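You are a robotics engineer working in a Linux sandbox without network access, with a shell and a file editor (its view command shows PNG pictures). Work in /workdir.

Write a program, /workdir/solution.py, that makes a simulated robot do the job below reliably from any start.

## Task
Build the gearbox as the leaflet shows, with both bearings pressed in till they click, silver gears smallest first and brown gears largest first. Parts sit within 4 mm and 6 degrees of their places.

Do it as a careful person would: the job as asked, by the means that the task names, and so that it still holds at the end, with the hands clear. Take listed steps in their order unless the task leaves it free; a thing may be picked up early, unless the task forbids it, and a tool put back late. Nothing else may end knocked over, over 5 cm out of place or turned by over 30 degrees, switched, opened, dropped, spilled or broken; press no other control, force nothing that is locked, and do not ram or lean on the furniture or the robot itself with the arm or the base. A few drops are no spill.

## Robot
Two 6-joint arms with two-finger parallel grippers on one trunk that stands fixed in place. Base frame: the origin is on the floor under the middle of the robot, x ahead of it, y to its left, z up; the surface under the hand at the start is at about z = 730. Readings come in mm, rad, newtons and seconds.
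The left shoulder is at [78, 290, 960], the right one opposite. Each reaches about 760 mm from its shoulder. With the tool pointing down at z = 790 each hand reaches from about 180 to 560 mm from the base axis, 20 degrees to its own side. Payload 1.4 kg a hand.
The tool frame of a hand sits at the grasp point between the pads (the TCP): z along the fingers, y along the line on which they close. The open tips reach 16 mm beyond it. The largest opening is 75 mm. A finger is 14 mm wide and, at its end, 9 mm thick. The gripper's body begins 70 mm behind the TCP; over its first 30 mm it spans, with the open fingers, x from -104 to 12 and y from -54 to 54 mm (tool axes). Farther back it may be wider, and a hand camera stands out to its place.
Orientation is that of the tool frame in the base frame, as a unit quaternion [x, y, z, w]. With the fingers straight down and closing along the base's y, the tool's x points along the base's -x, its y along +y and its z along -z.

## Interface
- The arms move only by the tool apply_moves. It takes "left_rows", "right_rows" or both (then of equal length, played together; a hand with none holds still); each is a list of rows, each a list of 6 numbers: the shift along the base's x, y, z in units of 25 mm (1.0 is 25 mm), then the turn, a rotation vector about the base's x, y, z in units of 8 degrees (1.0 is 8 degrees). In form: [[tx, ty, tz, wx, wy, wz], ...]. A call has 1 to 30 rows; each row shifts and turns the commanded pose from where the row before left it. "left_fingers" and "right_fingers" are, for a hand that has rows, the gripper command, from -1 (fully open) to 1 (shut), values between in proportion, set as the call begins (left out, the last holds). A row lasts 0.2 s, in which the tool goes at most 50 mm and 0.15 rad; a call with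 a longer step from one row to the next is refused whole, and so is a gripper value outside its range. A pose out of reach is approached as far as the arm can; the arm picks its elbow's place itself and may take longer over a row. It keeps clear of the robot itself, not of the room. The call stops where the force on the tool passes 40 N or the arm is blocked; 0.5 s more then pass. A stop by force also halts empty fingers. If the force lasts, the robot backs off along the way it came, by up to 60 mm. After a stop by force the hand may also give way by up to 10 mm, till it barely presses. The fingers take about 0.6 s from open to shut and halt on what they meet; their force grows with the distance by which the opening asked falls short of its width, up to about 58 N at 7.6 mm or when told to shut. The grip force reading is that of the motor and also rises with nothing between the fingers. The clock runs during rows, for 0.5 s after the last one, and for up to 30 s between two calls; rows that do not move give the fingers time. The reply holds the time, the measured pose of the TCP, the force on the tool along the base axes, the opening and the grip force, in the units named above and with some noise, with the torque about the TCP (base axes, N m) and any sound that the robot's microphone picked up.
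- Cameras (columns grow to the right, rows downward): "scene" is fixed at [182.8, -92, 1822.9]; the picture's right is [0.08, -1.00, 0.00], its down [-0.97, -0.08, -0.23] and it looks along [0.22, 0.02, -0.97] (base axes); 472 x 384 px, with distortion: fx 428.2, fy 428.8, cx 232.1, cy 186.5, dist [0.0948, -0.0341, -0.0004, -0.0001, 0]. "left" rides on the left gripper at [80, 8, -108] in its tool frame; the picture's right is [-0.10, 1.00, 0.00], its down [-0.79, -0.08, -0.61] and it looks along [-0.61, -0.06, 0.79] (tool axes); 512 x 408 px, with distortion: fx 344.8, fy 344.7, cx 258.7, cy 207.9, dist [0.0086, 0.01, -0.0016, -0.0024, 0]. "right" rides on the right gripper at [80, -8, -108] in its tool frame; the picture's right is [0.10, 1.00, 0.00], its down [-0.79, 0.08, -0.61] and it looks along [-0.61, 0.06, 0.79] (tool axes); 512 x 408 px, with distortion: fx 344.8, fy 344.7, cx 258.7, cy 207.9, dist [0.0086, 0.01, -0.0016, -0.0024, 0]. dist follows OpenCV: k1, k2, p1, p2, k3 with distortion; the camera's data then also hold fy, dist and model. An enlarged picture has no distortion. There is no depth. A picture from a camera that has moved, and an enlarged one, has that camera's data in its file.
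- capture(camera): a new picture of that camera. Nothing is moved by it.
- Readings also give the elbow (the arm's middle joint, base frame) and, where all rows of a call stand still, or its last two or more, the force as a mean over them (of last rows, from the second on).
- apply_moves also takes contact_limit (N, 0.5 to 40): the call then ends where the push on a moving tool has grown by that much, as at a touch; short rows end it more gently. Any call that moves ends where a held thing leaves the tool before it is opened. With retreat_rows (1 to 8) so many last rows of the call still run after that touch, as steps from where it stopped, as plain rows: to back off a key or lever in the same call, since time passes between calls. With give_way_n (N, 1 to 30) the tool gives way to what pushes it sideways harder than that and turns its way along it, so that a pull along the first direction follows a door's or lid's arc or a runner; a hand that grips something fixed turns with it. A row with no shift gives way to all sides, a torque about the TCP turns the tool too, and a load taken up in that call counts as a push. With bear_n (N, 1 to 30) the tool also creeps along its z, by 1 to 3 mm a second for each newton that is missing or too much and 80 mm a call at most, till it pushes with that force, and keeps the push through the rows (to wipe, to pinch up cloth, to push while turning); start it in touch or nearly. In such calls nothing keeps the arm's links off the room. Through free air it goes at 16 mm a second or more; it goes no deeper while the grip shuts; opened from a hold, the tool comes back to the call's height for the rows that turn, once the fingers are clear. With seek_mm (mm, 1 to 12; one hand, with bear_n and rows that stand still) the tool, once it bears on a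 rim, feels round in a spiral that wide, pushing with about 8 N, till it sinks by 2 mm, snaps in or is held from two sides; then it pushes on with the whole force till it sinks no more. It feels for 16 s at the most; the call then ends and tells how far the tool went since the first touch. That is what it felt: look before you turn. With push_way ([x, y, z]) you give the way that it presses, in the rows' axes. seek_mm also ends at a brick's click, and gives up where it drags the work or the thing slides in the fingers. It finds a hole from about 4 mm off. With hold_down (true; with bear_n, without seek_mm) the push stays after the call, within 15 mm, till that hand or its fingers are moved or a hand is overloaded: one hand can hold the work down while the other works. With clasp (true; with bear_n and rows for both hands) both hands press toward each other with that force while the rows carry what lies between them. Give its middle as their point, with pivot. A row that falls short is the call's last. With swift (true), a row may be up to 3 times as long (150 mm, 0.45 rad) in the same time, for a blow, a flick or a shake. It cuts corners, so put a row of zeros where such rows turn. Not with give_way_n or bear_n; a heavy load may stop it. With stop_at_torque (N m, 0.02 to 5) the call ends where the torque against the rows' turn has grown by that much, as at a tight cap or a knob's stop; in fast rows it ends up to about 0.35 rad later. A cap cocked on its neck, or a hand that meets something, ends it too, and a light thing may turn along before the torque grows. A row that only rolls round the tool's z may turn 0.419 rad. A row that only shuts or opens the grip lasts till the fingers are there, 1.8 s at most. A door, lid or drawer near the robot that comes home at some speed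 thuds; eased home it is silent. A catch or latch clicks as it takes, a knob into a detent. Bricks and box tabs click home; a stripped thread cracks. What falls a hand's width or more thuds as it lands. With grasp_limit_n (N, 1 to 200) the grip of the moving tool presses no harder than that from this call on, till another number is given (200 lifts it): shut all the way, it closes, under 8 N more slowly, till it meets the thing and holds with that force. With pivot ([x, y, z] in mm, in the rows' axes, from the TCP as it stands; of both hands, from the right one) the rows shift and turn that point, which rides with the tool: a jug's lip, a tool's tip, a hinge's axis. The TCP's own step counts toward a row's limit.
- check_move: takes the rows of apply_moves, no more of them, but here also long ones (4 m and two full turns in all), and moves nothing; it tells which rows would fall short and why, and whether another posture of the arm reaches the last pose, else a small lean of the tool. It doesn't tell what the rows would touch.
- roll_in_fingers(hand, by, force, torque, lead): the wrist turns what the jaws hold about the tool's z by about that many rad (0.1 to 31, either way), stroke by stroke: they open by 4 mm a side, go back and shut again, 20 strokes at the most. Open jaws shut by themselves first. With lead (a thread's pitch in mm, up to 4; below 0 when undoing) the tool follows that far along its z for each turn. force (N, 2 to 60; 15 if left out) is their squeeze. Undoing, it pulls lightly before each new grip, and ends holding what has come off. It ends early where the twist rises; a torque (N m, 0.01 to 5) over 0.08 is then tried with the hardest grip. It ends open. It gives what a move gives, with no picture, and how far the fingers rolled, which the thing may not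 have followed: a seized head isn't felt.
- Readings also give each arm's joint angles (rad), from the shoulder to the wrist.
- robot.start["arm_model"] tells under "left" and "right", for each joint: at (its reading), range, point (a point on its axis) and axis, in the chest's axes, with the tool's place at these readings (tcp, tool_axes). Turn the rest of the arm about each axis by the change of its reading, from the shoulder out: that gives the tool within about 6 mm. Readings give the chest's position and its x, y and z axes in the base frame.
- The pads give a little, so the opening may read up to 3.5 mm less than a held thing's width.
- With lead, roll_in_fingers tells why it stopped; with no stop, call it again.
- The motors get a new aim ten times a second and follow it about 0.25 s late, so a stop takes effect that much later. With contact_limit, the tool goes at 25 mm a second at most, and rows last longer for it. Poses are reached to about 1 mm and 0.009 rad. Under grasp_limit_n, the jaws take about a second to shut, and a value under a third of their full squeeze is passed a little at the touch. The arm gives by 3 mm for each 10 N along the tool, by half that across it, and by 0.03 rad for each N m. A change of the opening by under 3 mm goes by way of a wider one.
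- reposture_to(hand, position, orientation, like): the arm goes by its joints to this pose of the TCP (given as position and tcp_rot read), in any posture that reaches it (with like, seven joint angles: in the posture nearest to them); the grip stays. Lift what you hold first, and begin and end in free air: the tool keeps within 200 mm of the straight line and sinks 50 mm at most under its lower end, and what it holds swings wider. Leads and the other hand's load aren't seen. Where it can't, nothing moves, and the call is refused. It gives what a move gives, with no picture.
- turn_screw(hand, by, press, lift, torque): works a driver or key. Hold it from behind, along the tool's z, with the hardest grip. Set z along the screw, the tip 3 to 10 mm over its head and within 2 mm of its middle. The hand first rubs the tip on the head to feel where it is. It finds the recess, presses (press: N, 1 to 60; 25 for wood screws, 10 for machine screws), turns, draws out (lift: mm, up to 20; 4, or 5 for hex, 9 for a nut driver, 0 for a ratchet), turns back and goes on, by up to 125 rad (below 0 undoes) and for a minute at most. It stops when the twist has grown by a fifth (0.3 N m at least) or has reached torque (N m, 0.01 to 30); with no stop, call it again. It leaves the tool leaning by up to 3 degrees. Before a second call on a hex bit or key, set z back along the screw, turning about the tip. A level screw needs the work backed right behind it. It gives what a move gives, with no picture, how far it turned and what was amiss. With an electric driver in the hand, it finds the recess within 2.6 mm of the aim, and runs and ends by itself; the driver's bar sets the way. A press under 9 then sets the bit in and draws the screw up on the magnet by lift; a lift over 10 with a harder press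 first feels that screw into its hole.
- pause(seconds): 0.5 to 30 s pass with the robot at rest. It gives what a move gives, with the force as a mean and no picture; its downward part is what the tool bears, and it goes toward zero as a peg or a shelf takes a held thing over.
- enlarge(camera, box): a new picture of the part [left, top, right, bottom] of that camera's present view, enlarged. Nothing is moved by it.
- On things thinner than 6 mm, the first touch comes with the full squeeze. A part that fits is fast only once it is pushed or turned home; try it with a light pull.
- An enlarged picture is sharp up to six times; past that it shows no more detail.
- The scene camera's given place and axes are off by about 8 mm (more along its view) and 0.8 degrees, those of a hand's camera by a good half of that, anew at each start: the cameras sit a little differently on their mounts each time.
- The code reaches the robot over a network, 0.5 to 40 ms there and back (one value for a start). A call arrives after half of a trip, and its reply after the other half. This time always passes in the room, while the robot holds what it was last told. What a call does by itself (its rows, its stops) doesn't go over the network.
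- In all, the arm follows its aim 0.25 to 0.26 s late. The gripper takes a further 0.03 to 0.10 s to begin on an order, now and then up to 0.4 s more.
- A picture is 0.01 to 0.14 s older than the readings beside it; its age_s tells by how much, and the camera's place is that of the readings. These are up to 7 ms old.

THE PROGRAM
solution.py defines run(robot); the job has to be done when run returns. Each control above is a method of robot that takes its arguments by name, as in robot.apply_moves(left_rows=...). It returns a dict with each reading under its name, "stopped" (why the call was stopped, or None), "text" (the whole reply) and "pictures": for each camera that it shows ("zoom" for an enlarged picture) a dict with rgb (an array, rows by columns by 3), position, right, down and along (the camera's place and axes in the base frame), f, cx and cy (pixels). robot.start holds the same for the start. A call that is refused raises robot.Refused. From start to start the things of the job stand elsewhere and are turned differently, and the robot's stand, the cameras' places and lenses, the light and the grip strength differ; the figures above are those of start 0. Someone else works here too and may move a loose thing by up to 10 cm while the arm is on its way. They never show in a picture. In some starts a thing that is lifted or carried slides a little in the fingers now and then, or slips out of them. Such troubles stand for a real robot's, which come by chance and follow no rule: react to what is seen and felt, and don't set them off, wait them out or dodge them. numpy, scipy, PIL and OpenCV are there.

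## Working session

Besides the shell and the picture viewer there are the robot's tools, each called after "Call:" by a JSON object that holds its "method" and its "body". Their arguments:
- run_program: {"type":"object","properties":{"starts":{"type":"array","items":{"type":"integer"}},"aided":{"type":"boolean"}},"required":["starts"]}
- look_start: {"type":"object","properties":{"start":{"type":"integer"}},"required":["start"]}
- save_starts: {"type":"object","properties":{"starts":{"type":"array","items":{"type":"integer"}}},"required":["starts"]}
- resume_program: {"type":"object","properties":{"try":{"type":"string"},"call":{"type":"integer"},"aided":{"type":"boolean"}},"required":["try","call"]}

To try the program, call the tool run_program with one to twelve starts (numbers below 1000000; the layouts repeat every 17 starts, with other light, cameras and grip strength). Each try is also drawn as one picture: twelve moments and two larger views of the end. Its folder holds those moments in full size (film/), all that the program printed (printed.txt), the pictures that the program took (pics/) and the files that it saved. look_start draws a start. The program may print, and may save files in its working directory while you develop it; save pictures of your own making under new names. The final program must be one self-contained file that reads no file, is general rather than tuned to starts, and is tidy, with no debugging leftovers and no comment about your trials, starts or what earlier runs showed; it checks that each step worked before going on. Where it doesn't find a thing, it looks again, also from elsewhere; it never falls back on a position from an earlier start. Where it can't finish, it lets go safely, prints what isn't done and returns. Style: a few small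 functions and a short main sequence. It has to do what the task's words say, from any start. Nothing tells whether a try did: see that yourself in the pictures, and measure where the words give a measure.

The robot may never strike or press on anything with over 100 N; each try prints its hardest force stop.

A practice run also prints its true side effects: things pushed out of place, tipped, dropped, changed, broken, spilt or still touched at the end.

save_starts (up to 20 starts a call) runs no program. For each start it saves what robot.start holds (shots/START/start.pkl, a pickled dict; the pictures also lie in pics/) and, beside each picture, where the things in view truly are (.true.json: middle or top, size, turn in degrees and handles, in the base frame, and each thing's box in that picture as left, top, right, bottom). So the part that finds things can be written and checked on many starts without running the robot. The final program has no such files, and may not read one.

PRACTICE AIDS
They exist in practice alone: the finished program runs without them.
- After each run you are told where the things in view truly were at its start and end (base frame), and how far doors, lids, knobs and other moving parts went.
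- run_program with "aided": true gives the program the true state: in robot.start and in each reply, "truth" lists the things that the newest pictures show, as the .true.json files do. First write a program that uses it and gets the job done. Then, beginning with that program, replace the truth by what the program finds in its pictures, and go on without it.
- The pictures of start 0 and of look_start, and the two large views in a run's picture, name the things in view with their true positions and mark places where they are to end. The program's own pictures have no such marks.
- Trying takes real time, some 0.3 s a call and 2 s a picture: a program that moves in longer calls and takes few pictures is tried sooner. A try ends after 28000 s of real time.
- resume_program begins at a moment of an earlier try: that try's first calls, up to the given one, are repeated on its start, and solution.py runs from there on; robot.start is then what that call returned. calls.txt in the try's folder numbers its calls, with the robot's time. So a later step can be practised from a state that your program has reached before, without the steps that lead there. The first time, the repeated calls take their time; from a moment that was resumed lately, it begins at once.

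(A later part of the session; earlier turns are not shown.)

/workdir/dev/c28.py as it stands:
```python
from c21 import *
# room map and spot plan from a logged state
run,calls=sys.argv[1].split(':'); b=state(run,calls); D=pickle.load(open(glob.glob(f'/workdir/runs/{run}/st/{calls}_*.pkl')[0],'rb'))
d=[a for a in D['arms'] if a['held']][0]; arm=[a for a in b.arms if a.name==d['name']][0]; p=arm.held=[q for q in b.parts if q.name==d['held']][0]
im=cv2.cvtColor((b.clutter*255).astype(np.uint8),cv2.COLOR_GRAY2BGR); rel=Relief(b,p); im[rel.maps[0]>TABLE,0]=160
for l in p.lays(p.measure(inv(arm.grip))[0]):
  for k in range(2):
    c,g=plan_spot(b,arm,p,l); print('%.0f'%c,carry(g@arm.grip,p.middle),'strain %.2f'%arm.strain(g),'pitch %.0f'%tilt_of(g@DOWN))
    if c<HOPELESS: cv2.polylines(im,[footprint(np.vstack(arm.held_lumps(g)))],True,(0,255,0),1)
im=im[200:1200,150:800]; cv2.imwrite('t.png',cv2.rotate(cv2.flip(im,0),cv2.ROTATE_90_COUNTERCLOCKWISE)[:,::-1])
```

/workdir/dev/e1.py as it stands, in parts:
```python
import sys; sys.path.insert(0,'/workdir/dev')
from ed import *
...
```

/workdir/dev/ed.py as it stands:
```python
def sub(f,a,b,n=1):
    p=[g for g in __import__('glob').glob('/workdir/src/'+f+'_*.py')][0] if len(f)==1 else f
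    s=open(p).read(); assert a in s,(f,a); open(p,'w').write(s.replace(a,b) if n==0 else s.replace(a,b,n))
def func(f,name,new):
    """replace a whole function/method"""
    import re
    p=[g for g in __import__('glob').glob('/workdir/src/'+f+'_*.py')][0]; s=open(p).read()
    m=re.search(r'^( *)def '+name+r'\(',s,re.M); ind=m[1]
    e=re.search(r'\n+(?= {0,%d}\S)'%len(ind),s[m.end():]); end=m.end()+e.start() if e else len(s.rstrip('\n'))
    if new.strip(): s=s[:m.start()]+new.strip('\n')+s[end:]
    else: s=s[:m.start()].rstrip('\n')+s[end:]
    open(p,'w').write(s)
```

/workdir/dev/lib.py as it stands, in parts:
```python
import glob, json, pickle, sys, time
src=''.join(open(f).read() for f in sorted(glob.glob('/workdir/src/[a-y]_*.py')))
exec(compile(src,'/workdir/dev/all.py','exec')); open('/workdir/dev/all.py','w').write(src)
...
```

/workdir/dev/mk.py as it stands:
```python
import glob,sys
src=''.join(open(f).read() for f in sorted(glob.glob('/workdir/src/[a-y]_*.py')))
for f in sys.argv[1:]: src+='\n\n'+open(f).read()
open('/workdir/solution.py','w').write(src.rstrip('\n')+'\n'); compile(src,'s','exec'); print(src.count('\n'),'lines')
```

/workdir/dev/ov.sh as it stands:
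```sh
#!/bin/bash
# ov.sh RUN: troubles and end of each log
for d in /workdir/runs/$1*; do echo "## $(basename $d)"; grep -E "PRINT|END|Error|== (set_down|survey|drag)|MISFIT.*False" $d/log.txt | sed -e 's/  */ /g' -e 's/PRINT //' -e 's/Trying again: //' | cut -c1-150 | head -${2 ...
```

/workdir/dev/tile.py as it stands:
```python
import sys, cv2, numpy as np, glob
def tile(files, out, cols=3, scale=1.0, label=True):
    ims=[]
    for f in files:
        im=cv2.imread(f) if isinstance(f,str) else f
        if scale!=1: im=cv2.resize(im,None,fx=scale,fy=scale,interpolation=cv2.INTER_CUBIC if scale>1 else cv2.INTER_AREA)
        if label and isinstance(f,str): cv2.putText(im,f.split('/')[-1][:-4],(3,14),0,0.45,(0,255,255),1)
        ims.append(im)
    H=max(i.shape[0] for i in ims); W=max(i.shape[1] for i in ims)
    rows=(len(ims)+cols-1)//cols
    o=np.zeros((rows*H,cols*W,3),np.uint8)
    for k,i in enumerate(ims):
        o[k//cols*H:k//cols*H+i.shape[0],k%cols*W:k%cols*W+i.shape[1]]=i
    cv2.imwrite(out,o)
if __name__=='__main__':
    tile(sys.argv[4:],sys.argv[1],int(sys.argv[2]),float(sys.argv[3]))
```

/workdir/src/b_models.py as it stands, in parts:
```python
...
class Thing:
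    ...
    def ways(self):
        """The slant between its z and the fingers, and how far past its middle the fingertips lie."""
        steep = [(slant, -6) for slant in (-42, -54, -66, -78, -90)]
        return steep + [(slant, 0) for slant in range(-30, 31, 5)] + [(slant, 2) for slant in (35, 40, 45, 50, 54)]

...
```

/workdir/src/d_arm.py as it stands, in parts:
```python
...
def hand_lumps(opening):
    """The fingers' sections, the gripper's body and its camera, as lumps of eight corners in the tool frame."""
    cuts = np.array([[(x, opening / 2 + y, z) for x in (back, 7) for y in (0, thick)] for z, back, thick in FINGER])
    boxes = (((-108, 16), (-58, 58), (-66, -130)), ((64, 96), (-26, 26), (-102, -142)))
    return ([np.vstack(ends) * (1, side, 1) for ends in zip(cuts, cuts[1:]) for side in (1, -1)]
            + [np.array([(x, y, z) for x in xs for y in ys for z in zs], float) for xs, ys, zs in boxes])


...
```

```bash
cd /workdir/dev; cat > e2.py <<'EOF'
import sys; sys.path.insert(0,'/workdir/dev')
from ed import *
sub('d','''    boxes = (((-108, 16), (-58, 58), (-66, -130)), ((64, 96), (-26, 26), (-102, -142)))
    return ([np.vstack(ends) * (1, side, 1) for ends in zip(cuts, cuts[1:]) for side in (1, -1)]
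            + [np.array([(x, y, z) for x in xs for y in ys for z in zs], float) for xs, ys, zs in boxes])
''','''    body = [(x, y, z) for x in (-108, 16) for y in (-58, 58) for z in (-66, -130)]
    camera = [(x, y, z) for face in (((64, -102), (64, -142)), ((89, -102), (105, -122))) for y in (-26, 26) for x, z in face]
    fingers = [np.vstack(ends) * (1, side, 1) for ends in zip(cuts, cuts[1:]) for side in (1, -1)]
    return fingers + [np.array(body, float), np.array(camera, float)]
''')
sub('b','(35, 40, 45, 50, 54)','(35, 40, 45, 50, 53, 56)')
EOF
python3 e2.py; cat c6.py; cat c21.py; cat c22.py
```

```text
from lib import *
class R: 
    def __init__(s,l): s.start=pickle.load(open(f'/workdir/shots/{l}/start.pkl','rb'))
HX={}
for L in (map(int,sys.argv[1:]) if len(sys.argv)>1 else range(17)):
    b=Bench(R(L)); b.clutter[:]=0; T=truth(L)
    ref=T.get('black spring cap') or None
    if ref: h=np.array(ref['centre'][:2])+(-65,-465)
    else:
        c=[t for t in T.values() if 'drain' in t['name']]; h=np.array(c[0]['centre'][:2])+(-65,502) if c else None
    if L==6: h=np.array([375.,-5])
    if h is None: print(L,'no housing',list(T)); continue
    b.housing.pose=pose((*h,730))
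    for p in b.parts:
        if p.name not in T: continue
        t=T[p.name]; Rr=turn('z',t['yaw']+(90 if p.name=='bridge' else 0))@turn('y',t['tilt'] if p.name!='bridge' else 0)
        if 0<t['tilt']<45 and abs(t['centre'][0]-h[0])<95 and abs(t['centre'][1]-h[1])<115: Rr=turn('y',t['tilt']*np.sign(t['centre'][0]-h[0]))
        p.pose=pose(t['centre'])@Rr@pose(-p.middle)
    S=[p for p in b.parts[3:] if shut_in(b,p)]
    for p in S: r=plan_pick(b,p); print('shut in',p.name,round(r[0]),r[1].name,r[3],np.round(p.measure(r[2])),'st%.2f'%r[1].strain(p.pose@r[2]),end='; '); p.pose=None
    out=[]; t0=time.time()
    for p in b.parts:
        if p.pose is not None:
            p.pose=raised(p.pose,max(-p.clearance(),0))
            c,arm,hold,play=plan_pick(b,p); on=seat_effort(b,arm,Relief(b,p),p,hold[None])[0][0]; sl=np.degrees(np.arctan2(-hold[2,0],-hold[2,2]))
            if c>14 or on>14: out.append(f"{p.name}{p.place.round().astype(int).tolist()} t{tilt_of(p.pose):.0f} {c:.0f}/{on:.0f} {arm.name[0]} s{sl:.0f} o{p.measure(hold)[1]:.0f} p{play} k{np.degrees(hold[2,1]):.0f} st{arm.strain(p.pose@hold):.2f}")
        p.pose=b.seat(p); p.fitted=True
    print(L,h,'; '.join(out))
from lib import *
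# dry run of the regrasp sequence from a logged state
class R:
    def __init__(s,l): s.start=pickle.load(open(f'/workdir/shots/{l}/start.pkl','rb'))
def state(run,calls):
    f=glob.glob(f'/workdir/runs/{run}/st/{calls}_*.pkl')[0]; D=pickle.load(open(f,'rb')); b=Bench(R(0))
    b.housing.pose=D['housing']; b.clutter=cv2.imdecode(D['clutter'],0).astype(np.float32)/255
    for p,d in zip(b.parts,D['parts']): p.__dict__.update(d)
    for a,d in zip(b.arms,D['arms']): a.__dict__.update(d); a.held=None
    return b
if __name__=='__main__':
  for arg in sys.argv[1:]:
    run,calls=arg.split(':'); b=state(run,calls); p=b.next_part(); print(run,p.name)
    for k in range(5):
        t=time.time(); c,arm,hold,play=plan_pick(b,p); T=p.pose@hold; t=time.time()-t
        on=seat_effort(b,arm,Relief(b,p),p,hold[None])[0][0]
        print('  at',p.place.round(),'tilt %.0f cost %.0f'%(tilt_of(p.pose),c),arm.name,'slant %.0f pitch %.0f head %.0f strain %.2f onward %.0f (%.1fs)'%(p.measure(hold)[0],180-tilt_of(T),heading(-T[:3,0]),arm.strain(T),on,t))
        if on<p.detour+8: break
        p.detour=min(2*p.detour,60); arm.held,arm.grip=p,inv(hold); t=time.time()
        plans=[plan_spot(b,arm,p,l) for l in p.lays(p.measure(hold)[0])]; c,g=min(plans,key=lambda x:x[0]); print('   spot',[round(x[0]) for x in plans],'strain %.2f (%.1fs)'%(arm.strain(g),time.time()-t))
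        cv2.fillConvexPoly(b.clutter, footprint(np.vstack(arm.held_lumps(g))), 0); p.pose=g@arm.grip; arm.held=None
from c21 import *
# pick costs from a logged state, now and later
for arg in sys.argv[1:]:
    run,calls=arg.split(':'); b=state(run,calls)
    for p in b.parts:
        if p.fitted or p.pose is None: continue
        for later in (False,True):
            c,arm,hold,play=plan_pick(b,p,later); T=p.pose@hold
            if c>22: print(run,p.name,p.place.round(),'later' if later else 'now','cost %.0f'%c,arm.name,'slant %.0f off %.0f'%p.measure(hold),'skew %.0f play %d head %.0f strain %.2f'%(np.degrees(hold[2,1]),play,heading(-T[:3,0]),arm.strain(T)))
```

```bash
cd /workdir/dev; sed -i 's/p.clearance()/p.clearance(p.pose)/' c6.py; (timeout 560 python3 c6.py 0 1 2 3 4 5 6 7 8 > a.txt 2>&1 &  timeout 560 python3 c6.py 9 10 11 12 13 14 15 16 > b.txt 2>&1; wait); cat a.txt b.txt | cut -c1-700
```

```text
0 [375.  -5.] small bearing[633, 134, 734] t0 19/35 l s35 o4 p14 k0 st0.01
1 [ 375. -105.] large silver gear[263, -129, 736] t0 19/2 r s10 o2 p7 k0 st0.33
shut in large silver gear 26 right 14 [40.  4.] st0.82; 2 [325.  95.] 
3 [375.  -5.] 
shut in medium brown gear 50 right 12 [45.  4.] st0.82; 4 [325.  45.] 
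5 [325. -55.] large bearing[226, 32, 736] t0 54/523 r s-15 o3 p10 k-8 st1.00; silver shaft[450, 55, 746] t101 42/2985 r s120 o0 p14 k0 st0.00; bridge[231, -162, 736] t0 37/43 r s-20 o46 p14 k0 st0.92
6 [375.  -5.] 
7 [425. -55.] 
8 [425. -55.] medium silver gear[724, -264, 736] t0 23/516 r s50 o4 p14 k0 st0.27
9 [375. -55.] 
10 [ 325. -105.] brown shaft[441, -100, 746] t79 40/1098 r s-80 o0 p14 k0 st0.00
11 [ 475. -105.] small bearing[548, -31, 742] t0 21/524 r s25 o3 p12 k8 st0.23; brown shaft[397, 229, 742] t94 33/509 l s65 o0 p12 k8 st0.27; large brown gear[666, -8, 740] t0 22/517 l s53 o4 p14 k0 st0.37; small brown gear[757, -365, 736] t0 32/519 r s53 o4 p14 k0 st0.84
12 [375.  -5.] silver shaft[313, 171, 748] t94 17/508 l s65 o0 p14 k0 st0.00; small silver gear[631, -44, 736] t0 17/14 r s40 o4 p14 k0 st0.23
13 [425. -55.] brown shaft[675, 78, 769] t0 18/507 l s50 o0 p14 k0 st0.00; medium silver gear[718, -234, 736] t0 22/516 r s50 o4 p14 k0 st0.19
shut in medium brown gear 28 right 14 [40.  4.] st0.93; 14 [325. -55.] silver shaft[430, -49, 747] t86 41/1097 r s-80 o0 p14 k0 st0.00; bridge[285, -189, 736] t0 23/4 r s0 o0 p12 k0 st0.10
15 [375.  -5.] large bearing[615, 134, 743] t22 20/516 l s50 o4 p14 k0 st0.01
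16 [ 325. -105.] large bearing[235, -28, 741] t14 50/25 r s-10 o2 p10 k8 st0.97; brown shaft[229, 81, 769] t0 14/5 r s40 o0 p14 k0 st0.67
```

```bash
cd /workdir/dev; cat > e3.py <<'EOF'
import sys; sys.path.insert(0,'/workdir/dev')
from ed import *
sub('b','[(slant, 0) for slant in range(-30, 31, 5)] + [(slant, 2) for slant in (35, 40, 45, 50, 53, 56)]','[(slant, 0) for slant in range(-30, 41, 5)] + [(slant, 2.5) for slant in (45, 50, 53, 56)]')
EOF
python3 e3.py; python3 c6.py 0 4 11 | cut -c1-600; python3 c28.py 031_start48:419; python3 c28.py 031_start28:$(ls ../runs/031_start28/st | sort -n | tail -1 | cut -d_ -f1); python3 mk.py x_log.py
```

```text
0 [375.  -5.] small bearing[633, 134, 734] t0 18/32 l s35 o2 p14 k0 st0.00
shut in medium brown gear 49 right 12 [45.  5.] st0.84; 4 [325.  45.] 
11 [ 475. -105.] small bearing[548, -31, 742] t0 21/524 r s25 o3 p12 k8 st0.23; brown shaft[397, 229, 742] t94 33/509 l s65 o0 p12 k8 st0.27; large brown gear[666, -8, 740] t0 22/517 l s53 o4 p14 k0 st0.38; small brown gear[757, -365, 736] t0 32/518 r s53 o4 p14 k0 st0.85
2995 [ 331.49 -361.72  878.05] strain 0.74 pitch 120
2995 [ 331.49 -361.72  878.05] strain 0.74 pitch 120
55 [523.39 246.28 737.98] strain 0.00 pitch 26
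55 [523.39 246.28 737.98] strain 0.00 pitch 26
1 [ 515.55 -435.52  735.23] strain 0.00 pitch 27
1 [ 515.55 -435.52  735.23] strain 0.00 pitch 27
1642 lines
```

```bash
cd /workdir/dev; python3 c28.py 031_start48:419; sed 's#/workdir/src/#/workdir/src_031/#' lib.py > lib31.py; sed 's/from lib import/from lib31 import/' c6.py > c6o.py; python3 c6o.py 0; grep -h -A12 "plan small bearing" ../runs/024_start0/log.txt | grep -E "plan|==|hold" | head
```

```text
2995 [ 331.49 -361.72  878.05] strain 0.74 pitch 120
2995 [ 331.49 -361.72  878.05] strain 0.74 pitch 120
55 [523.39 246.28 737.98] strain 0.00 pitch 26
55 [523.39 246.28 737.98] strain 0.00 pitch 26
0 [375.  -5.] small bearing[633, 134, 734] t0 18/32 l s35 o2 p14 k0 st0.00
 123.5  plan small bearing cost 18.1 left slant 30 off 3 pitch 30 head -7 at [635.3 128.4 727.4]
 136.0  plan small bearing cost 11.2 left slant 30 off 3 pitch 30 head -14 at [635.  124.  732.9]
```

View /workdir/dev/t.png

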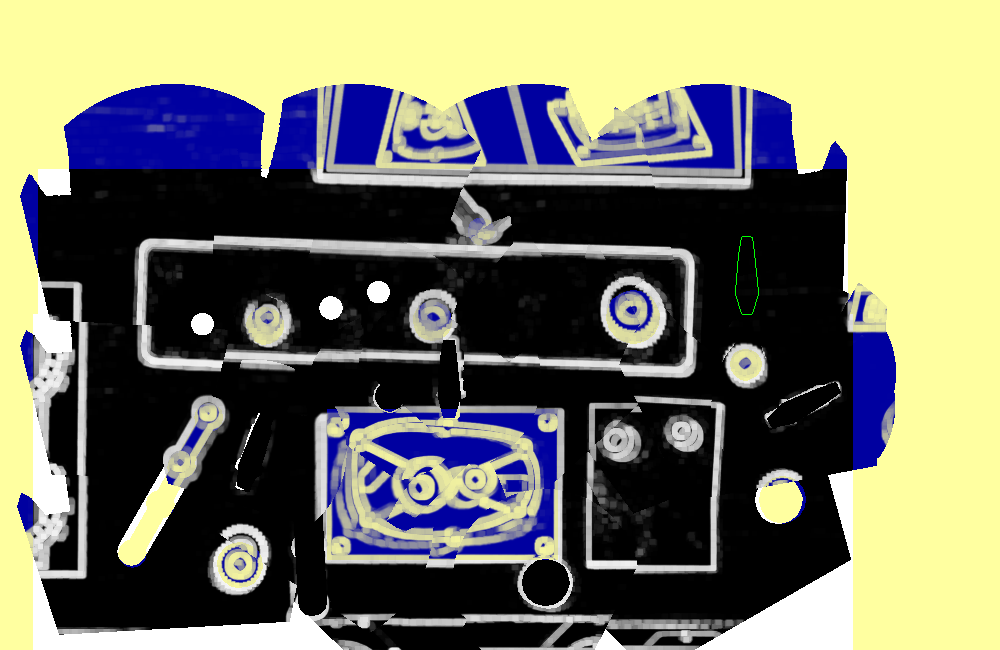

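Call:
{"method": "run_program", "body": {"starts": [18,20,25,28,32,34,36,39,44,47,50]}}

```text
start 18: the program ran to its end; ended at 1063 s after 651 calls; force stops 0; side effects: none; picture: runs/033_start18/film.png
truly, at the start (base frame, mm): silver gear shaft middle [579.0, 238.0, 769.0], turned 160.0 degrees; small silver gear middle [599.0, -205.0, 740.0], turned 18.0 degrees; medium silver gear middle [402.0, -403.0, 736.0], turned 132.0 degrees; large silver gear middle [263.0, -129.0, 736.0], turned 61.0 degrees; brown gear shaft middle [298.0, 59.0, 777.0], turned -49.0 degrees; large brown gear middle [445.0, -287.0, 736.0], turned 39.0 degrees; medium brown gear middle [568.0, -116.0, 740.0], turned -7.0 degrees; small brown gear middle [599.0, -332.0, 740.0], turned 170.0 degrees; shaft bridge middle [301.0, -339.0, 736.0], turned 121.0 degrees; small red-sealed bearing middle [470.0, 112.0, 734.0], turned 84.0 degrees; large red-sealed bearing middle [260.0, -23.0, 736.0], turned 167.0 degrees; shaft block middle [375.0, 103.0, 742.0], turned -90.0 degrees; long gear tray middle [560.0, -120.0, 735.0], turned -89.0 degrees; yellow bump stop middle [340.0, 380.0, 741.0], turned -90.0 degrees; black spring cap middle [440.0, 360.0, 739.0], turned -90.0 degrees; cork clutch disc middle [368.0, -535.0, 744.0], turned -90.0 degrees
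truly, at the end (base frame, mm): silver gear shaft middle [375.0, -83.0, 782.0], turned 6.0 degrees; small silver gear middle [375.0, -84.0, 773.0], turned 11.0 degrees; medium silver gear middle [375.0, -84.0, 786.0], turned -154.0 degrees; large silver gear middle [374.0, -83.0, 799.0], turned 79.0 degrees; brown gear shaft middle [375.0, -126.0, 782.0], turned -70.0 degrees; large brown gear middle [375.0, -126.0, 773.0], turned -18.0 degrees; medium brown gear middle [375.0, -127.0, 786.0], turned -64.0 degrees; small brown gear middle [375.0, -127.0, 799.0], turned 126.0 degrees; shaft bridge middle [375.0, -105.0, 813.0], turned -90.0 degrees; small red-sealed bearing middle [375.0, -83.0, 760.0], turned 68.0 degrees; large red-sealed bearing middle [375.0, -127.0, 758.0], turned -167.0 degrees; yellow bump stop middle [340.0, 380.0, 741.0], turned -90.0 degrees; cork clutch disc middle [368.0, -535.0, 744.0], turned -90.0 degrees; spring collar middle [340.0, 610.0, 739.0], turned -90.0 degrees; black spring cap middle [440.0, 360.0, 739.0], turned -90.0 degrees; cork clutch disc middle [368.0, -679.0, 744.0], turned -76.0 degrees
fitted 11 loose False

start 20: the program ran to its end; ended at 606 s after 362 calls; force stops 6, the hardest at 40 N; side effects: none; picture: runs/033_start20/film.png
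truly, at the start (base frame, mm): silver gear shaft middle [300.0, 343.0, 769.0], turned -42.0 degrees; small silver gear middle [590.0, 248.0, 736.0], turned -136.0 degrees; medium silver gear middle [458.0, -138.0, 736.0], turned -174.0 degrees; large silver gear middle [580.0, -150.0, 740.0], turned 71.0 degrees; brown gear shaft middle [402.0, 313.0, 769.0], turned 111.0 degrees; large brown gear middle [568.0, 8.0, 740.0], turned -53.0 degrees; medium brown gear middle [503.0, 304.0, 736.0], turned -11.0 degrees; small brown gear middle [442.0, -219.0, 736.0], turned 170.0 degrees; shaft bridge middle [316.0, -253.0, 736.0], turned -128.0 degrees; small red-sealed bearing middle [255.0, -70.0, 734.0], turned -9.0 degrees; large red-sealed bearing middle [291.0, 56.0, 741.0], turned -79.0 degrees; shaft block middle [375.0, 203.0, 742.0], turned -90.0 degrees; yellow bump stop middle [340.0, 480.0, 741.0], turned -90.0 degrees; black spring cap middle [440.0, 460.0, 739.0], turned -90.0 degrees; long gear tray middle [568.0, -37.0, 735.0], turned -91.0 degrees
truly, at the end (base frame, mm): silver gear shaft middle [375.0, 17.0, 782.0], turned 130.0 degrees; small silver gear middle [591.0, 251.0, 736.0], turned -133.0 degrees; medium silver gear middle [455.0, -138.0, 736.0], turned -174.0 degrees; large silver gear middle [541.0, -146.0, 740.0], turned 65.0 degrees; brown gear shaft middle [375.0, -27.0, 782.0], turned 4.0 degrees; large brown gear middle [375.0, -27.0, 773.0], turned -152.0 degrees; medium brown gear middle [503.0, 304.0, 736.0], turned -11.0 degrees; small brown gear middle [442.0, -219.0, 736.0], turned 170.0 degrees; shaft bridge middle [316.0, -253.0, 736.0], turned -128.0 degrees; small red-sealed bearing middle [375.0, 17.0, 760.0],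 turned -86.0 degrees; large red-sealed bearing middle [375.0, -26.0, 758.0], turned 35.0 degrees; shaft block middle [375.0, 203.0, 742.0], turned -90.0 degrees; black spring cap middle [440.0, 460.0, 739.0], turned -90.0 degrees; long gear tray middle [544.0, -34.0, 735.0], turned -96.0 degrees; cork clutch disc middle [368.0, -435.0, 744.0], turned -90.0 degrees; gearbox leaflet middle [770.0, -56.0, 863.0], turned -92.0 degrees
fitted 5 loose False

start 25: the program ran to its end; ended at 1004 s after 614 calls; force stops 0; side effects: none; picture: runs/033_start25/film.png
truly, at the start (base frame, mm): silver gear shaft middle [461.0, 260.0, 769.0], turned -103.0 degrees; small silver gear middle [509.0, 276.0, 736.0], turned 102.0 degrees; medium silver gear middle [724.0, -264.0, 736.0], turned -143.0 degrees; large silver gear middle [461.0, -186.0, 740.0], turned -59.0 degrees; brown gear shaft middle [474.0, 328.0, 769.0], turned -106.0 degrees; large brown gear middle [597.0, -65.0, 740.0], turned 151.0 degrees; medium brown gear middle [591.0, -148.0, 740.0], turned 124.0 degrees; small brown gear middle [575.0, 79.0, 740.0], turned -6.0 degrees; shaft bridge middle [401.0, -290.0, 736.0], turned -12.0 degrees; small red-sealed bearing middle [427.0, 199.0, 742.0], turned -19.0 degrees; large red-sealed bearing middle [351.0, -188.0, 740.0], turned 45.0 degrees; yellow bump stop middle [390.0, 430.0, 741.0], turned -90.0 degrees; black spring cap middle [490.0, 410.0, 739.0], turned -90.0 degrees; spring collar middle [390.0, 660.0, 739.0], turned -90.0 degrees; cork clutch disc middle [418.0, -485.0, 744.0], turned -90.0 degrees; long gear tray middle [595.0, -55.0, 735.0], turned -90.0 degrees
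truly, at the end (base frame, mm): silver gear shaft middle [425.0, -34.0, 782.0], turned 180.0 degrees; medium silver gear middle [425.0, -33.0, 786.0], turned -176.0 degrees; large silver gear middle [425.0, -34.0, 799.0], turned 128.0 degrees; brown gear shaft middle [425.0, -76.0, 782.0], turned 174.0 degrees; large brown gear middle [424.0, -76.0, 773.0], turned 166.0 degrees; medium brown gear middle [425.0, -76.0, 786.0], turned 56.0 degrees; small brown gear middle [425.0, -77.0, 799.0], turned -34.0 degrees; shaft bridge middle [425.0, -55.0, 813.0], turned 90.0 degrees; small red-sealed bearing middle [425.0, -33.0, 760.0], turned -91.0 degrees; yellow bump stop middle [390.0, 430.0, 741.0], turned -90.0 degrees; cork clutch disc middle [418.0, -485.0, 744.0], turned -90.0 degrees; cork clutch disc middle [418.0, -629.0, 744.0], turned -76.0 degrees; black spring cap middle [490.0, 410.0, 739.0], turned -90.0 degrees; spring collar middle [390.0, 660.0, 739.0], turned -90.0 degrees; ribbed drain board middle [490.0, -557.0, 736.0], turned -90.0 degrees; cork clutch disc middle [562.0, -485.0, 744.0], turned -62.0 degrees
fitted 11 loose False

start 28: the program ran to its end; ended at 3501 s after 2027 calls; force stops 0; side effects: none; picture: runs/033_start28/film.png
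truly, at the start (base frame, mm): silver gear shaft middle [471.0, 53.0, 777.0], turned -177.0 degrees; small silver gear middle [377.0, -103.0, 736.0], turned -129.0 degrees; medium silver gear middle [446.0, -264.0, 736.0], turned 12.0 degrees; large silver gear middle [625.0, 104.0, 740.0], turned 18.0 degrees; brown gear shaft middle [397.0, 229.0, 742.0], turned 13.0 degrees; large brown gear middle [666.0, -8.0, 740.0], turned 22.0 degrees; medium brown gear middle [490.0, 278.0, 736.0], turned -83.0 degrees; small brown gear middle [757.0, -365.0, 736.0], turned 42.0 degrees; shaft bridge middle [452.0, -364.0, 736.0], turned 29.0 degrees; small red-sealed bearing middle [548.0, -31.0, 742.0], turned -102.0 degrees; large red-sealed bearing middle [629.0, 209.0, 736.0], turned 34.0 degrees; yellow bump stop middle [440.0, 380.0, 741.0], turned -90.0 degrees; spring collar middle [440.0, 610.0, 739.0], turned -90.0 degrees; black spring cap middle [540.0, 360.0, 739.0], turned -90.0 degrees; shaft block middle [444.0, 103.0, 742.0], turned -94.0 degrees; long gear tray middle [645.0, -105.0, 735.0], turned -90.0 degrees
truly, at the end (base frame, mm): silver gear shaft middle [475.0, -83.0, 782.0], turned 178.0 degrees; small silver gear middle [475.0, -83.0, 773.0], turned -94.0 degrees; medium silver gear middle [475.0, -83.0, 786.0], turned 105.0 degrees; large silver gear middle [623.0, 103.0, 740.0], turned 16.0 degrees; brown gear shaft middle [475.0, -126.0, 782.0], turned -128.0 degrees; large brown gear middle [475.0, -126.0, 773.0], turned 5.0 degrees; medium brown gear middle [475.0, -126.0, 786.0], turned 145.0 degrees; small brown gear middle [785.0, -372.0, 736.0], turned 126.0 degrees; shaft bridge middle [452.0, -364.0, 736.0], turned 29.0 degrees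; small red-sealed bearing middle [475.0, -83.0, 760.0], turned -62.0 degrees; yellow bump stop middle [440.0, 380.0, 741.0], turned -90.0 degrees; cork clutch disc middle [468.0, -535.0, 744.0], turned -90.0 degrees; spring collar middle [440.0, 610.0, 739.0], turned -90.0 degrees; black spring cap middle [540.0, 360.0, 739.0], turned -90.0 degrees; cork clutch disc middle [468.0, -679.0, 744.0], turned -76.0 degrees
fitted 8 loose False

start 32: the program ran to its end; ended at 1126 s after 660 calls; force stops 0; side effects: none; picture: runs/033_start32/film.png
truly, at the start (base frame, mm): silver gear shaft middle [447.0, -87.0, 777.0], turned -143.0 degrees; small silver gear middle [563.0, 252.0, 740.0], turned -114.0 degrees; medium silver gear middle [331.0, -247.0, 736.0], turned 100.0 degrees; large silver gear middle [276.0, -94.0, 736.0], turned 145.0 degrees; brown gear shaft middle [414.0, 315.0, 769.0], turned 123.0 degrees; large brown gear middle [551.0, 51.0, 740.0], turned -50.0 degrees; medium brown gear middle [534.0, -108.0, 740.0], turned -175.0 degrees; small brown gear middle [280.0, 53.0, 736.0], turned 102.0 degrees; shaft bridge middle [370.0, -175.0, 736.0], turned -175.0 degrees; small red-sealed bearing middle [311.0, 307.0, 734.0], turned -134.0 degrees; large red-sealed bearing middle [615.0, 134.0, 743.0], turned -47.0 degrees; shaft block middle [375.0, 203.0, 742.0], turned -90.0 degrees; cork clutch disc middle [368.0, -435.0, 744.0], turned -90.0 degrees; long gear tray middle [552.0, 6.0, 735.0], turned -88.0 degrees; yellow bump stop middle [340.0, 480.0, 741.0], turned -90.0 degrees; black spring cap middle [440.0, 460.0, 739.0], turned -90.0 degrees
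truly, at the end (base frame, mm): silver gear shaft middle [375.0, 17.0, 782.0], turned 166.0 degrees; small silver gear middle [375.0, 16.0, 773.0], turned -110.0 degrees; large silver gear middle [375.0, 17.0, 799.0], turned -7.0 degrees; brown gear shaft middle [375.0, -27.0, 782.0], turned 9.0 degrees; large brown gear middle [376.0, -26.0, 773.0], turned -141.0 degrees; medium brown gear middle [376.0, -27.0, 786.0], turned -124.0 degrees; small brown gear middle [375.0, -26.0, 799.0], turned 64.0 degrees; shaft bridge middle [375.0, -5.0, 813.0], turned -90.0 degrees; small red-sealed bearing middle [375.0, 17.0, 760.0], turned 115.0 degrees; large red-sealed bearing middle [375.0, -26.0, 758.0], turned 22.0 degrees; yellow bump stop middle [340.0, 480.0, 741.0], turned -90.0 degrees; cork clutch disc middle [368.0, -435.0, 744.0], turned -90.0 degrees; black spring cap middle [440.0, 460.0, 739.0], turned -90.0 degrees; cork clutch disc middle [368.0, -579.0, 744.0], turned -76.0 degrees; ribbed drain board middle [440.0, -507.0, 736.0], turned -90.0 degrees; spring collar middle [340.0, 710.0, 739.0], turned -90.0 degrees
fitted 11 loose False

start 34: the program ran to its end; ended at 991 s after 601 calls; force stops 0; side effects: none; picture: runs/033_start34/film.png
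truly, at the start (base frame, mm): silver gear shaft middle [324.0, 161.0, 777.0], turned -79.0 degrees; small silver gear middle [270.0, -85.0, 736.0], turned -106.0 degrees; medium silver gear middle [509.0, -319.0, 736.0], turned 180.0 degrees; large silver gear middle [555.0, -241.0, 740.0], turned -61.0 degrees; brown gear shaft middle [272.0, 164.0, 769.0], turned -168.0 degrees; large brown gear middle [554.0, 60.0, 740.0], turned -5.0 degrees; medium brown gear middle [606.0, 319.0, 736.0], turned -103.0 degrees; small brown gear middle [337.0, -251.0, 736.0], turned -164.0 degrees; shaft bridge middle [420.0, -231.0, 736.0], turned -89.0 degrees; small red-sealed bearing middle [633.0, 133.0, 734.0], turned -151.0 degrees; large red-sealed bearing middle [538.0, 134.0, 740.0], turned 179.0 degrees; shaft block middle [376.0, 202.0, 742.0], turned -91.0 degrees; long gear tray middle [545.0, -5.0, 735.0], turned -90.0 degrees; black spring cap middle [440.0, 460.0, 739.0], turned -90.0 degrees
truly, at the end (base frame, mm): silver gear shaft middle [375.0, 17.0, 782.0], turned -163.0 degrees; small silver gear middle [375.0, 17.0, 773.0], turned -154.0 degrees; medium silver gear middle [375.0, 16.0, 786.0], turned -179.0 degrees; large silver gear middle [375.0, 16.0, 799.0], turned -48.0 degrees; brown gear shaft middle [375.0, -27.0, 782.0], turned 175.0 degrees; large brown gear middle [375.0, -27.0, 773.0], turned -109.0 degrees; medium brown gear middle [375.0, -27.0, 786.0], turned 136.0 degrees; small brown gear middle [376.0, -27.0, 799.0], turned -114.0 degrees; shaft bridge middle [375.0, -5.0, 813.0], turned -90.0 degrees; small red-sealed bearing middle [375.0, 17.0, 760.0], turned -167.0 degrees; large red-sealed bearing middle [375.0, -27.0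, 758.0], turned 94.0 degrees; yellow bump stop middle [340.0, 480.0, 741.0], turned -90.0 degrees; cork clutch disc middle [368.0, -435.0, 744.0], turned -90.0 degrees; cork clutch disc middle [368.0, -579.0, 744.0], turned -76.0 degrees; black spring cap middle [440.0, 460.0, 739.0], turned -90.0 degrees; ribbed drain board middle [440.0, -507.0, 736.0], turned -90.0 degrees
fitted 11 loose False

start 36: the program ran to its end; ended at 2632 s after 1272 calls; force stops 0; side effects: none; picture: runs/033_start36/film.png
truly, at the start (base frame, mm): silver gear shaft middle [422.0, 342.0, 769.0], turned 70.0 degrees; small silver gear middle [527.0, 212.0, 740.0], turned 144.0 degrees; medium silver gear middle [381.0, -83.0, 736.0], turned 148.0 degrees; large silver gear middle [227.0, 121.0, 736.0], turned 13.0 degrees; brown gear shaft middle [319.0, 325.0, 777.0], turned -7.0 degrees; large brown gear middle [500.0, 86.0, 740.0], turned 68.0 degrees; medium brown gear middle [484.0, 307.0, 740.0], turned -9.0 degrees; small brown gear middle [574.0, -20.0, 736.0], turned 52.0 degrees; shaft bridge middle [248.0, -149.0, 736.0], turned -90.0 degrees; small red-sealed bearing middle [490.0, 427.0, 734.0], turned -154.0 degrees; large red-sealed bearing middle [411.0, 141.0, 741.0], turned -100.0 degrees; shaft block middle [304.0, 337.0, 742.0], turned -98.0 degrees; long gear tray middle [495.0, 95.0, 735.0], turned -90.0 degrees; yellow bump stop middle [290.0, 580.0, 741.0], turned -90.0 degrees; black spring cap middle [390.0, 560.0, 739.0], turned -90.0 degrees; cork clutch disc middle [318.0, -335.0, 744.0], turned -90.0 degrees
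truly, at the end (base frame, mm): silver gear shaft middle [325.0, 116.0, 782.0], turned -50.0 degrees; small silver gear middle [325.0, 116.0, 773.0], turned 53.0 degrees; medium silver gear middle [325.0, 116.0, 786.0], turned 109.0 degrees; large silver gear middle [325.0, 116.0, 799.0], turned -141.0 degrees; brown gear shaft middle [325.0, 73.0, 782.0], turned -115.0 degrees; large brown gear middle [325.0, 73.0, 773.0], turned -14.0 degrees; medium brown gear middle [326.0, 73.0, 786.0], turned -144.0 degrees; small brown gear middle [325.0, 73.0, 799.0], turned -180.0 degrees; shaft bridge middle [325.0, 95.0, 813.0], turned -90.0 degrees; small red-sealed bearing middle [325.0, 117.0, 760.0], turned 106.0 degrees; large red-sealed bearing middle [325.0, 73.0, 758.0], turned -48.0 degrees; cork clutch disc middle [318.0, -479.0, 744.0], turned -76.0 degrees; shaft block middle [304.0, 337.0, 742.0], turned -98.0 degrees; yellow bump stop middle [290.0, 580.0, 741.0], turned -90.0 degrees; cork clutch disc middle [318.0, -335.0, 744.0], turned -90.0 degrees; ribbed drain board middle [390.0, -407.0, 736.0], turned -90.0 degrees
fitted 11 loose False

start 39: the program ran to its end; ended at 1184 s after 721 calls; force stops 0; side effects: none; picture: runs/033_start39/film.png
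truly, at the start (base frame, mm): silver gear shaft middle [450.0, 56.0, 746.0], turned 74.0 degrees; small silver gear middle [250.0, 279.0, 736.0], turned 58.0 degrees; medium silver gear middle [301.0, -304.0, 736.0], turned 152.0 degrees; large silver gear middle [510.0, -290.0, 740.0], turned 103.0 degrees; brown gear shaft middle [311.0, -167.0, 777.0], turned -44.0 degrees; large brown gear middle [495.0, 92.0, 740.0], turned 114.0 degrees; medium brown gear middle [465.0, 172.0, 740.0], turned 60.0 degrees; small brown gear middle [487.0, -47.0, 740.0], turned 12.0 degrees; shaft bridge middle [231.0, -162.0, 736.0], turned 93.0 degrees; small red-sealed bearing middle [225.0, 203.0, 734.0], turned 145.0 degrees; large red-sealed bearing middle [226.0, 32.0, 736.0], turned -75.0 degrees; yellow bump stop middle [290.0, 430.0, 741.0], turned -90.0 degrees; black spring cap middle [390.0, 410.0, 739.0], turned -90.0 degrees; cork clutch disc middle [318.0, -485.0, 744.0], turned -90.0 degrees; spring collar middle [290.0, 660.0, 739.0], turned -90.0 degrees; red shock spring middle [460.0, 650.0, 787.0], turned -90.0 degrees
truly, at the end (base frame, mm): silver gear shaft middle [325.0, -33.0, 782.0], turned 110.0 degrees; small silver gear middle [325.0, -33.0, 773.0], turned 18.0 degrees; medium silver gear middle [325.0, -33.0, 786.0], turned -155.0 degrees; large silver gear middle [325.0, -33.0, 799.0], turned -122.0 degrees; brown gear shaft middle [325.0, -76.0, 782.0], turned -54.0 degrees; large brown gear middle [325.0, -76.0, 773.0], turned 39.0 degrees; medium brown gear middle [325.0, -76.0, 786.0], turned -49.0 degrees; small brown gear middle [325.0, -76.0, 799.0], turned 179.0 degrees; shaft bridge middle [325.0, -55.0, 813.0], turned 90.0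 degrees; small red-sealed bearing middle [325.0, -33.0, 760.0], turned 144.0 degrees; yellow bump stop middle [290.0, 430.0, 741.0], turned -90.0 degrees; cork clutch disc middle [318.0, -485.0, 744.0], turned -90.0 degrees; black spring cap middle [390.0, 410.0, 739.0], turned -90.0 degrees; cork clutch disc middle [318.0, -629.0, 744.0], turned -76.0 degrees; ribbed drain board middle [390.0, -557.0, 736.0], turned -90.0 degrees; spring collar middle [290.0, 660.0, 739.0], turned -90.0 degrees
fitted 11 loose False

start 44: the program ran to its end; ended at 966 s after 603 calls; force stops 0; side effects: none; picture: runs/033_start44/film.png
truly, at the start (base frame, mm): silver gear shaft middle [588.0, -52.0, 769.0], turned -160.0 degrees; small silver gear middle [361.0, 247.0, 736.0], turned 50.0 degrees; medium silver gear middle [375.0, -395.0, 736.0], turned -141.0 degrees; large silver gear middle [496.0, -194.0, 740.0], turned -9.0 degrees; brown gear shaft middle [441.0, -100.0, 746.0], turned -134.0 degrees; large brown gear middle [525.0, 26.0, 740.0], turned 151.0 degrees; medium brown gear middle [502.0, -111.0, 740.0], turned 153.0 degrees; small brown gear middle [416.0, -41.0, 740.0], turned 19.0 degrees; shaft bridge middle [263.0, -281.0, 736.0], turned -55.0 degrees; small red-sealed bearing middle [601.0, 202.0, 734.0], turned -93.0 degrees; large red-sealed bearing middle [277.0, 120.0, 744.0], turned 142.0 degrees; yellow bump stop middle [290.0, 380.0, 741.0], turned -90.0 degrees; black spring cap middle [390.0, 360.0, 739.0], turned -90.0 degrees; red shock spring middle [460.0, 600.0, 787.0], turned -90.0 degrees; spring collar middle [290.0, 610.0, 739.0], turned -90.0 degrees; cork clutch disc middle [318.0, -535.0, 744.0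], turned -90.0 degrees
truly, at the end (base frame, mm): silver gear shaft middle [325.0, -83.0, 782.0], turned -97.0 degrees; small silver gear middle [325.0, -84.0, 773.0], turned 146.0 degrees; medium silver gear middle [325.0, -83.0, 786.0], turned -55.0 degrees; large silver gear middle [325.0, -83.0, 799.0], turned 39.0 degrees; brown gear shaft middle [325.0, -127.0, 782.0], turned -78.0 degrees; large brown gear middle [325.0, -127.0, 773.0], turned 70.0 degrees; medium brown gear middle [325.0, -127.0, 786.0], turned -162.0 degrees; small brown gear middle [325.0, -127.0, 799.0], turned -28.0 degrees; shaft bridge middle [325.0, -105.0, 813.0], turned 90.0 degrees; yellow bump stop middle [290.0, 380.0, 741.0], turned -90.0 degrees; cork clutch disc middle [318.0, -535.0, 744.0], turned -90.0 degrees; spring collar middle [290.0, 610.0, 739.0], turned -90.0 degrees; black spring cap middle [390.0, 360.0, 739.0], turned -90.0 degrees; red shock spring middle [460.0, 600.0, 787.0], turned -90.0 degrees; ribbed drain board middle [390.0, -607.0, 736.0], turned -90.0 degrees; cork clutch disc middle [462.0, -535.0, 744.0], turned -62.0 degrees
fitted 11 loose False

start 47: the program ran to its end; ended at 1083 s after 655 calls; force stops 0; side effects: none; picture: runs/033_start47/film.png
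truly, at the start (base frame, mm): silver gear shaft middle [433.0, 76.0, 769.0], turned 151.0 degrees; small silver gear middle [315.0, 0.0, 736.0], turned -7.0 degrees; medium silver gear middle [718.0, -234.0, 736.0], turned -99.0 degrees; large silver gear middle [604.0, 148.0, 740.0], turned -20.0 degrees; brown gear shaft middle [675.0, 78.0, 769.0], turned -100.0 degrees; large brown gear middle [596.0, -10.0, 740.0], turned -52.0 degrees; medium brown gear middle [647.0, 267.0, 736.0], turned -106.0 degrees; small brown gear middle [520.0, -136.0, 736.0], turned 86.0 degrees; shaft bridge middle [389.0, -289.0, 736.0], turned 125.0 degrees; small red-sealed bearing middle [291.0, 87.0, 734.0], turned -126.0 degrees; large red-sealed bearing middle [350.0, 209.0, 744.0], turned -104.0 degrees; yellow bump stop middle [390.0, 430.0, 741.0], turned -90.0 degrees; black spring cap middle [490.0, 410.0, 739.0], turned -90.0 degrees; spring collar middle [390.0, 660.0, 739.0], turned -90.0 degrees; long gear tray middle [596.0, -55.0, 735.0], turned -90.0 degrees; shaft block middle [417.0, 182.0, 742.0], turned -100.0 degrees
truly, at the end (base frame, mm): silver gear shaft middle [425.0, -34.0, 782.0], turned 74.0 degrees; small silver gear middle [425.0, -33.0, 773.0], turned 70.0 degrees; medium silver gear middle [425.0, -34.0, 786.0], turned 22.0 degrees; large silver gear middle [425.0, -34.0, 799.0], turned -104.0 degrees; brown gear shaft middle [425.0, -76.0, 782.0], turned -126.0 degrees; large brown gear middle [425.0, -76.0, 773.0], turned -35.0 degrees; medium brown gear middle [425.0, -76.0, 786.0], turned 164.0 degrees; small brown gear middle [425.0, -77.0, 799.0], turned 29.0 degrees; shaft bridge middle [425.0, -55.0, 813.0], turned -90.0 degrees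; large red-sealed bearing middle [425.0, -76.0, 758.0], turned 22.0 degrees; yellow bump stop middle [390.0, 430.0, 741.0], turned -90.0 degrees; cork clutch disc middle [418.0, -485.0, 744.0], turned -90.0 degrees; cork clutch disc middle [418.0, -629.0, 744.0], turned -76.0 degrees; spring collar middle [390.0, 660.0, 739.0], turned -90.0 degrees; black spring cap middle [490.0, 410.0, 739.0], turned -90.0 degrees; ribbed drain board middle [490.0, -557.0, 736.0], turned -90.0 degrees
fitted 11 loose False

start 50: the program ran to its end; ended at 985 s after 617 calls; force stops 0; side effects: none; picture: runs/033_start50/film.png
truly, at the start (base frame, mm): silver gear shaft middle [398.0, -43.0, 777.0], turned 74.0 degrees; small silver gear middle [289.0, 252.0, 736.0], turned 20.0 degrees; medium silver gear middle [607.0, -402.0, 736.0], turned 71.0 degrees; large silver gear middle [475.0, -140.0, 740.0], turned -79.0 degrees; brown gear shaft middle [229.0, 81.0, 769.0], turned 146.0 degrees; large brown gear middle [493.0, -244.0, 740.0], turned 178.0 degrees; medium brown gear middle [411.0, 238.0, 736.0], turned -134.0 degrees; small brown gear middle [350.0, -353.0, 736.0], turned -124.0 degrees; shaft bridge middle [238.0, -276.0, 736.0], turned 101.0 degrees; small red-sealed bearing middle [478.0, -52.0, 738.0], turned -173.0 degrees; large red-sealed bearing middle [235.0, -28.0, 741.0], turned -145.0 degrees; shaft block middle [325.0, 103.0, 742.0], turned -90.0 degrees; long gear tray middle [495.0, -105.0, 735.0], turned -90.0 degrees; cork clutch disc middle [318.0, -535.0, 744.0], turned -90.0 degrees; cork clutch disc middle [462.0, -535.0, 744.0], turned -62.0 degrees; yellow bump stop middle [290.0, 380.0, 741.0], turned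 -90.0 degrees
truly, at the end (base frame, mm): silver gear shaft middle [325.0, -83.0, 782.0], turned 0.0 degrees; small silver gear middle [325.0, -83.0, 773.0], turned 66.0 degrees; medium silver gear middle [325.0, -83.0, 786.0], turned 115.0 degrees; large silver gear middle [325.0, -83.0, 799.0], turned -26.0 degrees; brown gear shaft middle [325.0, -127.0, 782.0], turned 142.0 degrees; large brown gear middle [325.0, -127.0, 773.0], turned 109.0 degrees; medium brown gear middle [325.0, -127.0, 786.0], turned -168.0 degrees; small brown gear middle [325.0, -127.0, 799.0], turned 163.0 degrees; shaft bridge middle [325.0, -105.0, 813.0], turned -90.0 degrees; small red-sealed bearing middle [325.0, -83.0, 760.0], turned 169.0 degrees; large red-sealed bearing middle [325.0, -126.0, 758.0], turned -133.0 degrees; cork clutch disc middle [318.0, -535.0, 744.0], turned -90.0 degrees; black spring cap middle [390.0, 360.0, 739.0], turned -90.0 degrees; cork clutch disc middle [318.0, -679.0, 744.0], turned -76.0 degrees; ribbed drain board middle [390.0, -607.0, 736.0], turned -90.0 degrees; cork clutch disc middle [462.0, -535.0, 744.0], turned -62.0 degrees
fitted 11 loose False
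```

```bash
cd /workdir/dev; cp -r ../src ../src_033; ./ov.sh 033_start20 30; ./ov.sh 033_start28 22; ./ov.sh 033_start36 50 | cut -c1-110
```

```text
## 033_start20
 65.8 == survey
 537.9 the left arm did not get where it was sent.
 575.6 the fingers did not shut on the small silver gear alone.
 596.0 the left arm was stopped on its way.
 598.5 the left arm was stopped on its way.
 601.2 the left arm was stopped on its way.
 604.1 Stopped, as the left arm was stopped on its way. Not built in: small silver gear, medium brown gear, medium silver gear, small brown gear, larg
 605.8 Could not withdraw: the left arm was stopped on its way.
 605.8 END real 901 cpu 88 calls 362 fitted 5 clicks 3 housing [393.4 -36.5 730. ]
## 033_start28
 58.6 == survey
 441.1 == set_down left calls 272
 504.8 == set_down left calls 304
 565.4 == set_down left calls 338
 632.4 the fingers did not get down round the brown shaft.
 683.3 the fingers did not get down round the brown shaft.
 730.5 == set_down left calls 427
 792.5 == set_down left calls 461
 865.4 the fingers did not get down round the brown shaft.
 910.5 == set_down left calls 520
 971.6 == set_down left calls 555
1048.1 the fingers did not get down round the brown shaft.
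1094.5 the fingers did not get down round the brown shaft.
1141.3 the brown shaft is not where it should be.
1141.3 == survey
1262.3 the fingers did not get down round the brown shaft.
1306.9 == set_down left calls 730
1373.8 the fingers did not get down round the brown shaft.
1428.3 == set_down left calls 796
1496.0 == set_down left calls 828
1626.3 == set_down left calls 907
1729.3 the large brown gear is not where it should be.
## 033_start36
 63.7 == survey
 194.2 the large silver gear is not where it should be.
 202.6 == survey
 257.5 the large silver gear is not where it should be.
 264.7 == survey
 330.8 the large silver gear is not where it should be.
 339.0 == survey
 418.9 the large silver gear is not where it should be.
 427.3 == survey
 512.6 the large silver gear is not where it should be.
 520.8 == survey
 609.0 the large silver gear is not where it should be.
 617.2 == survey
 713.4 the large silver gear is not where it should be.
 721.5 == survey
 822.8 the large silver gear is not where it should be.
 830.8 == survey
 941.8 the large silver gear is not where it should be.
 950.5 == survey
1064.9 the large silver gear is not where it should be.
1073.0 == survey
1191.2 the large silver gear is not where it should be.
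1198.6 == survey
1331.5 the large silver gear is not where it should be.
1340.1 == survey
1484.5 the large silver gear is not where it should be.
1492.6 == survey
1642.9 the large silver gear is not where it should be.
1648.3 == survey
1835.5 == set_down right calls 795
2624.5 The gearbox is built.
2631.7 END real 2618 cpu 565 calls 1272 fitted 11 clicks 2 housing [308.4 103.7 730. ]
```

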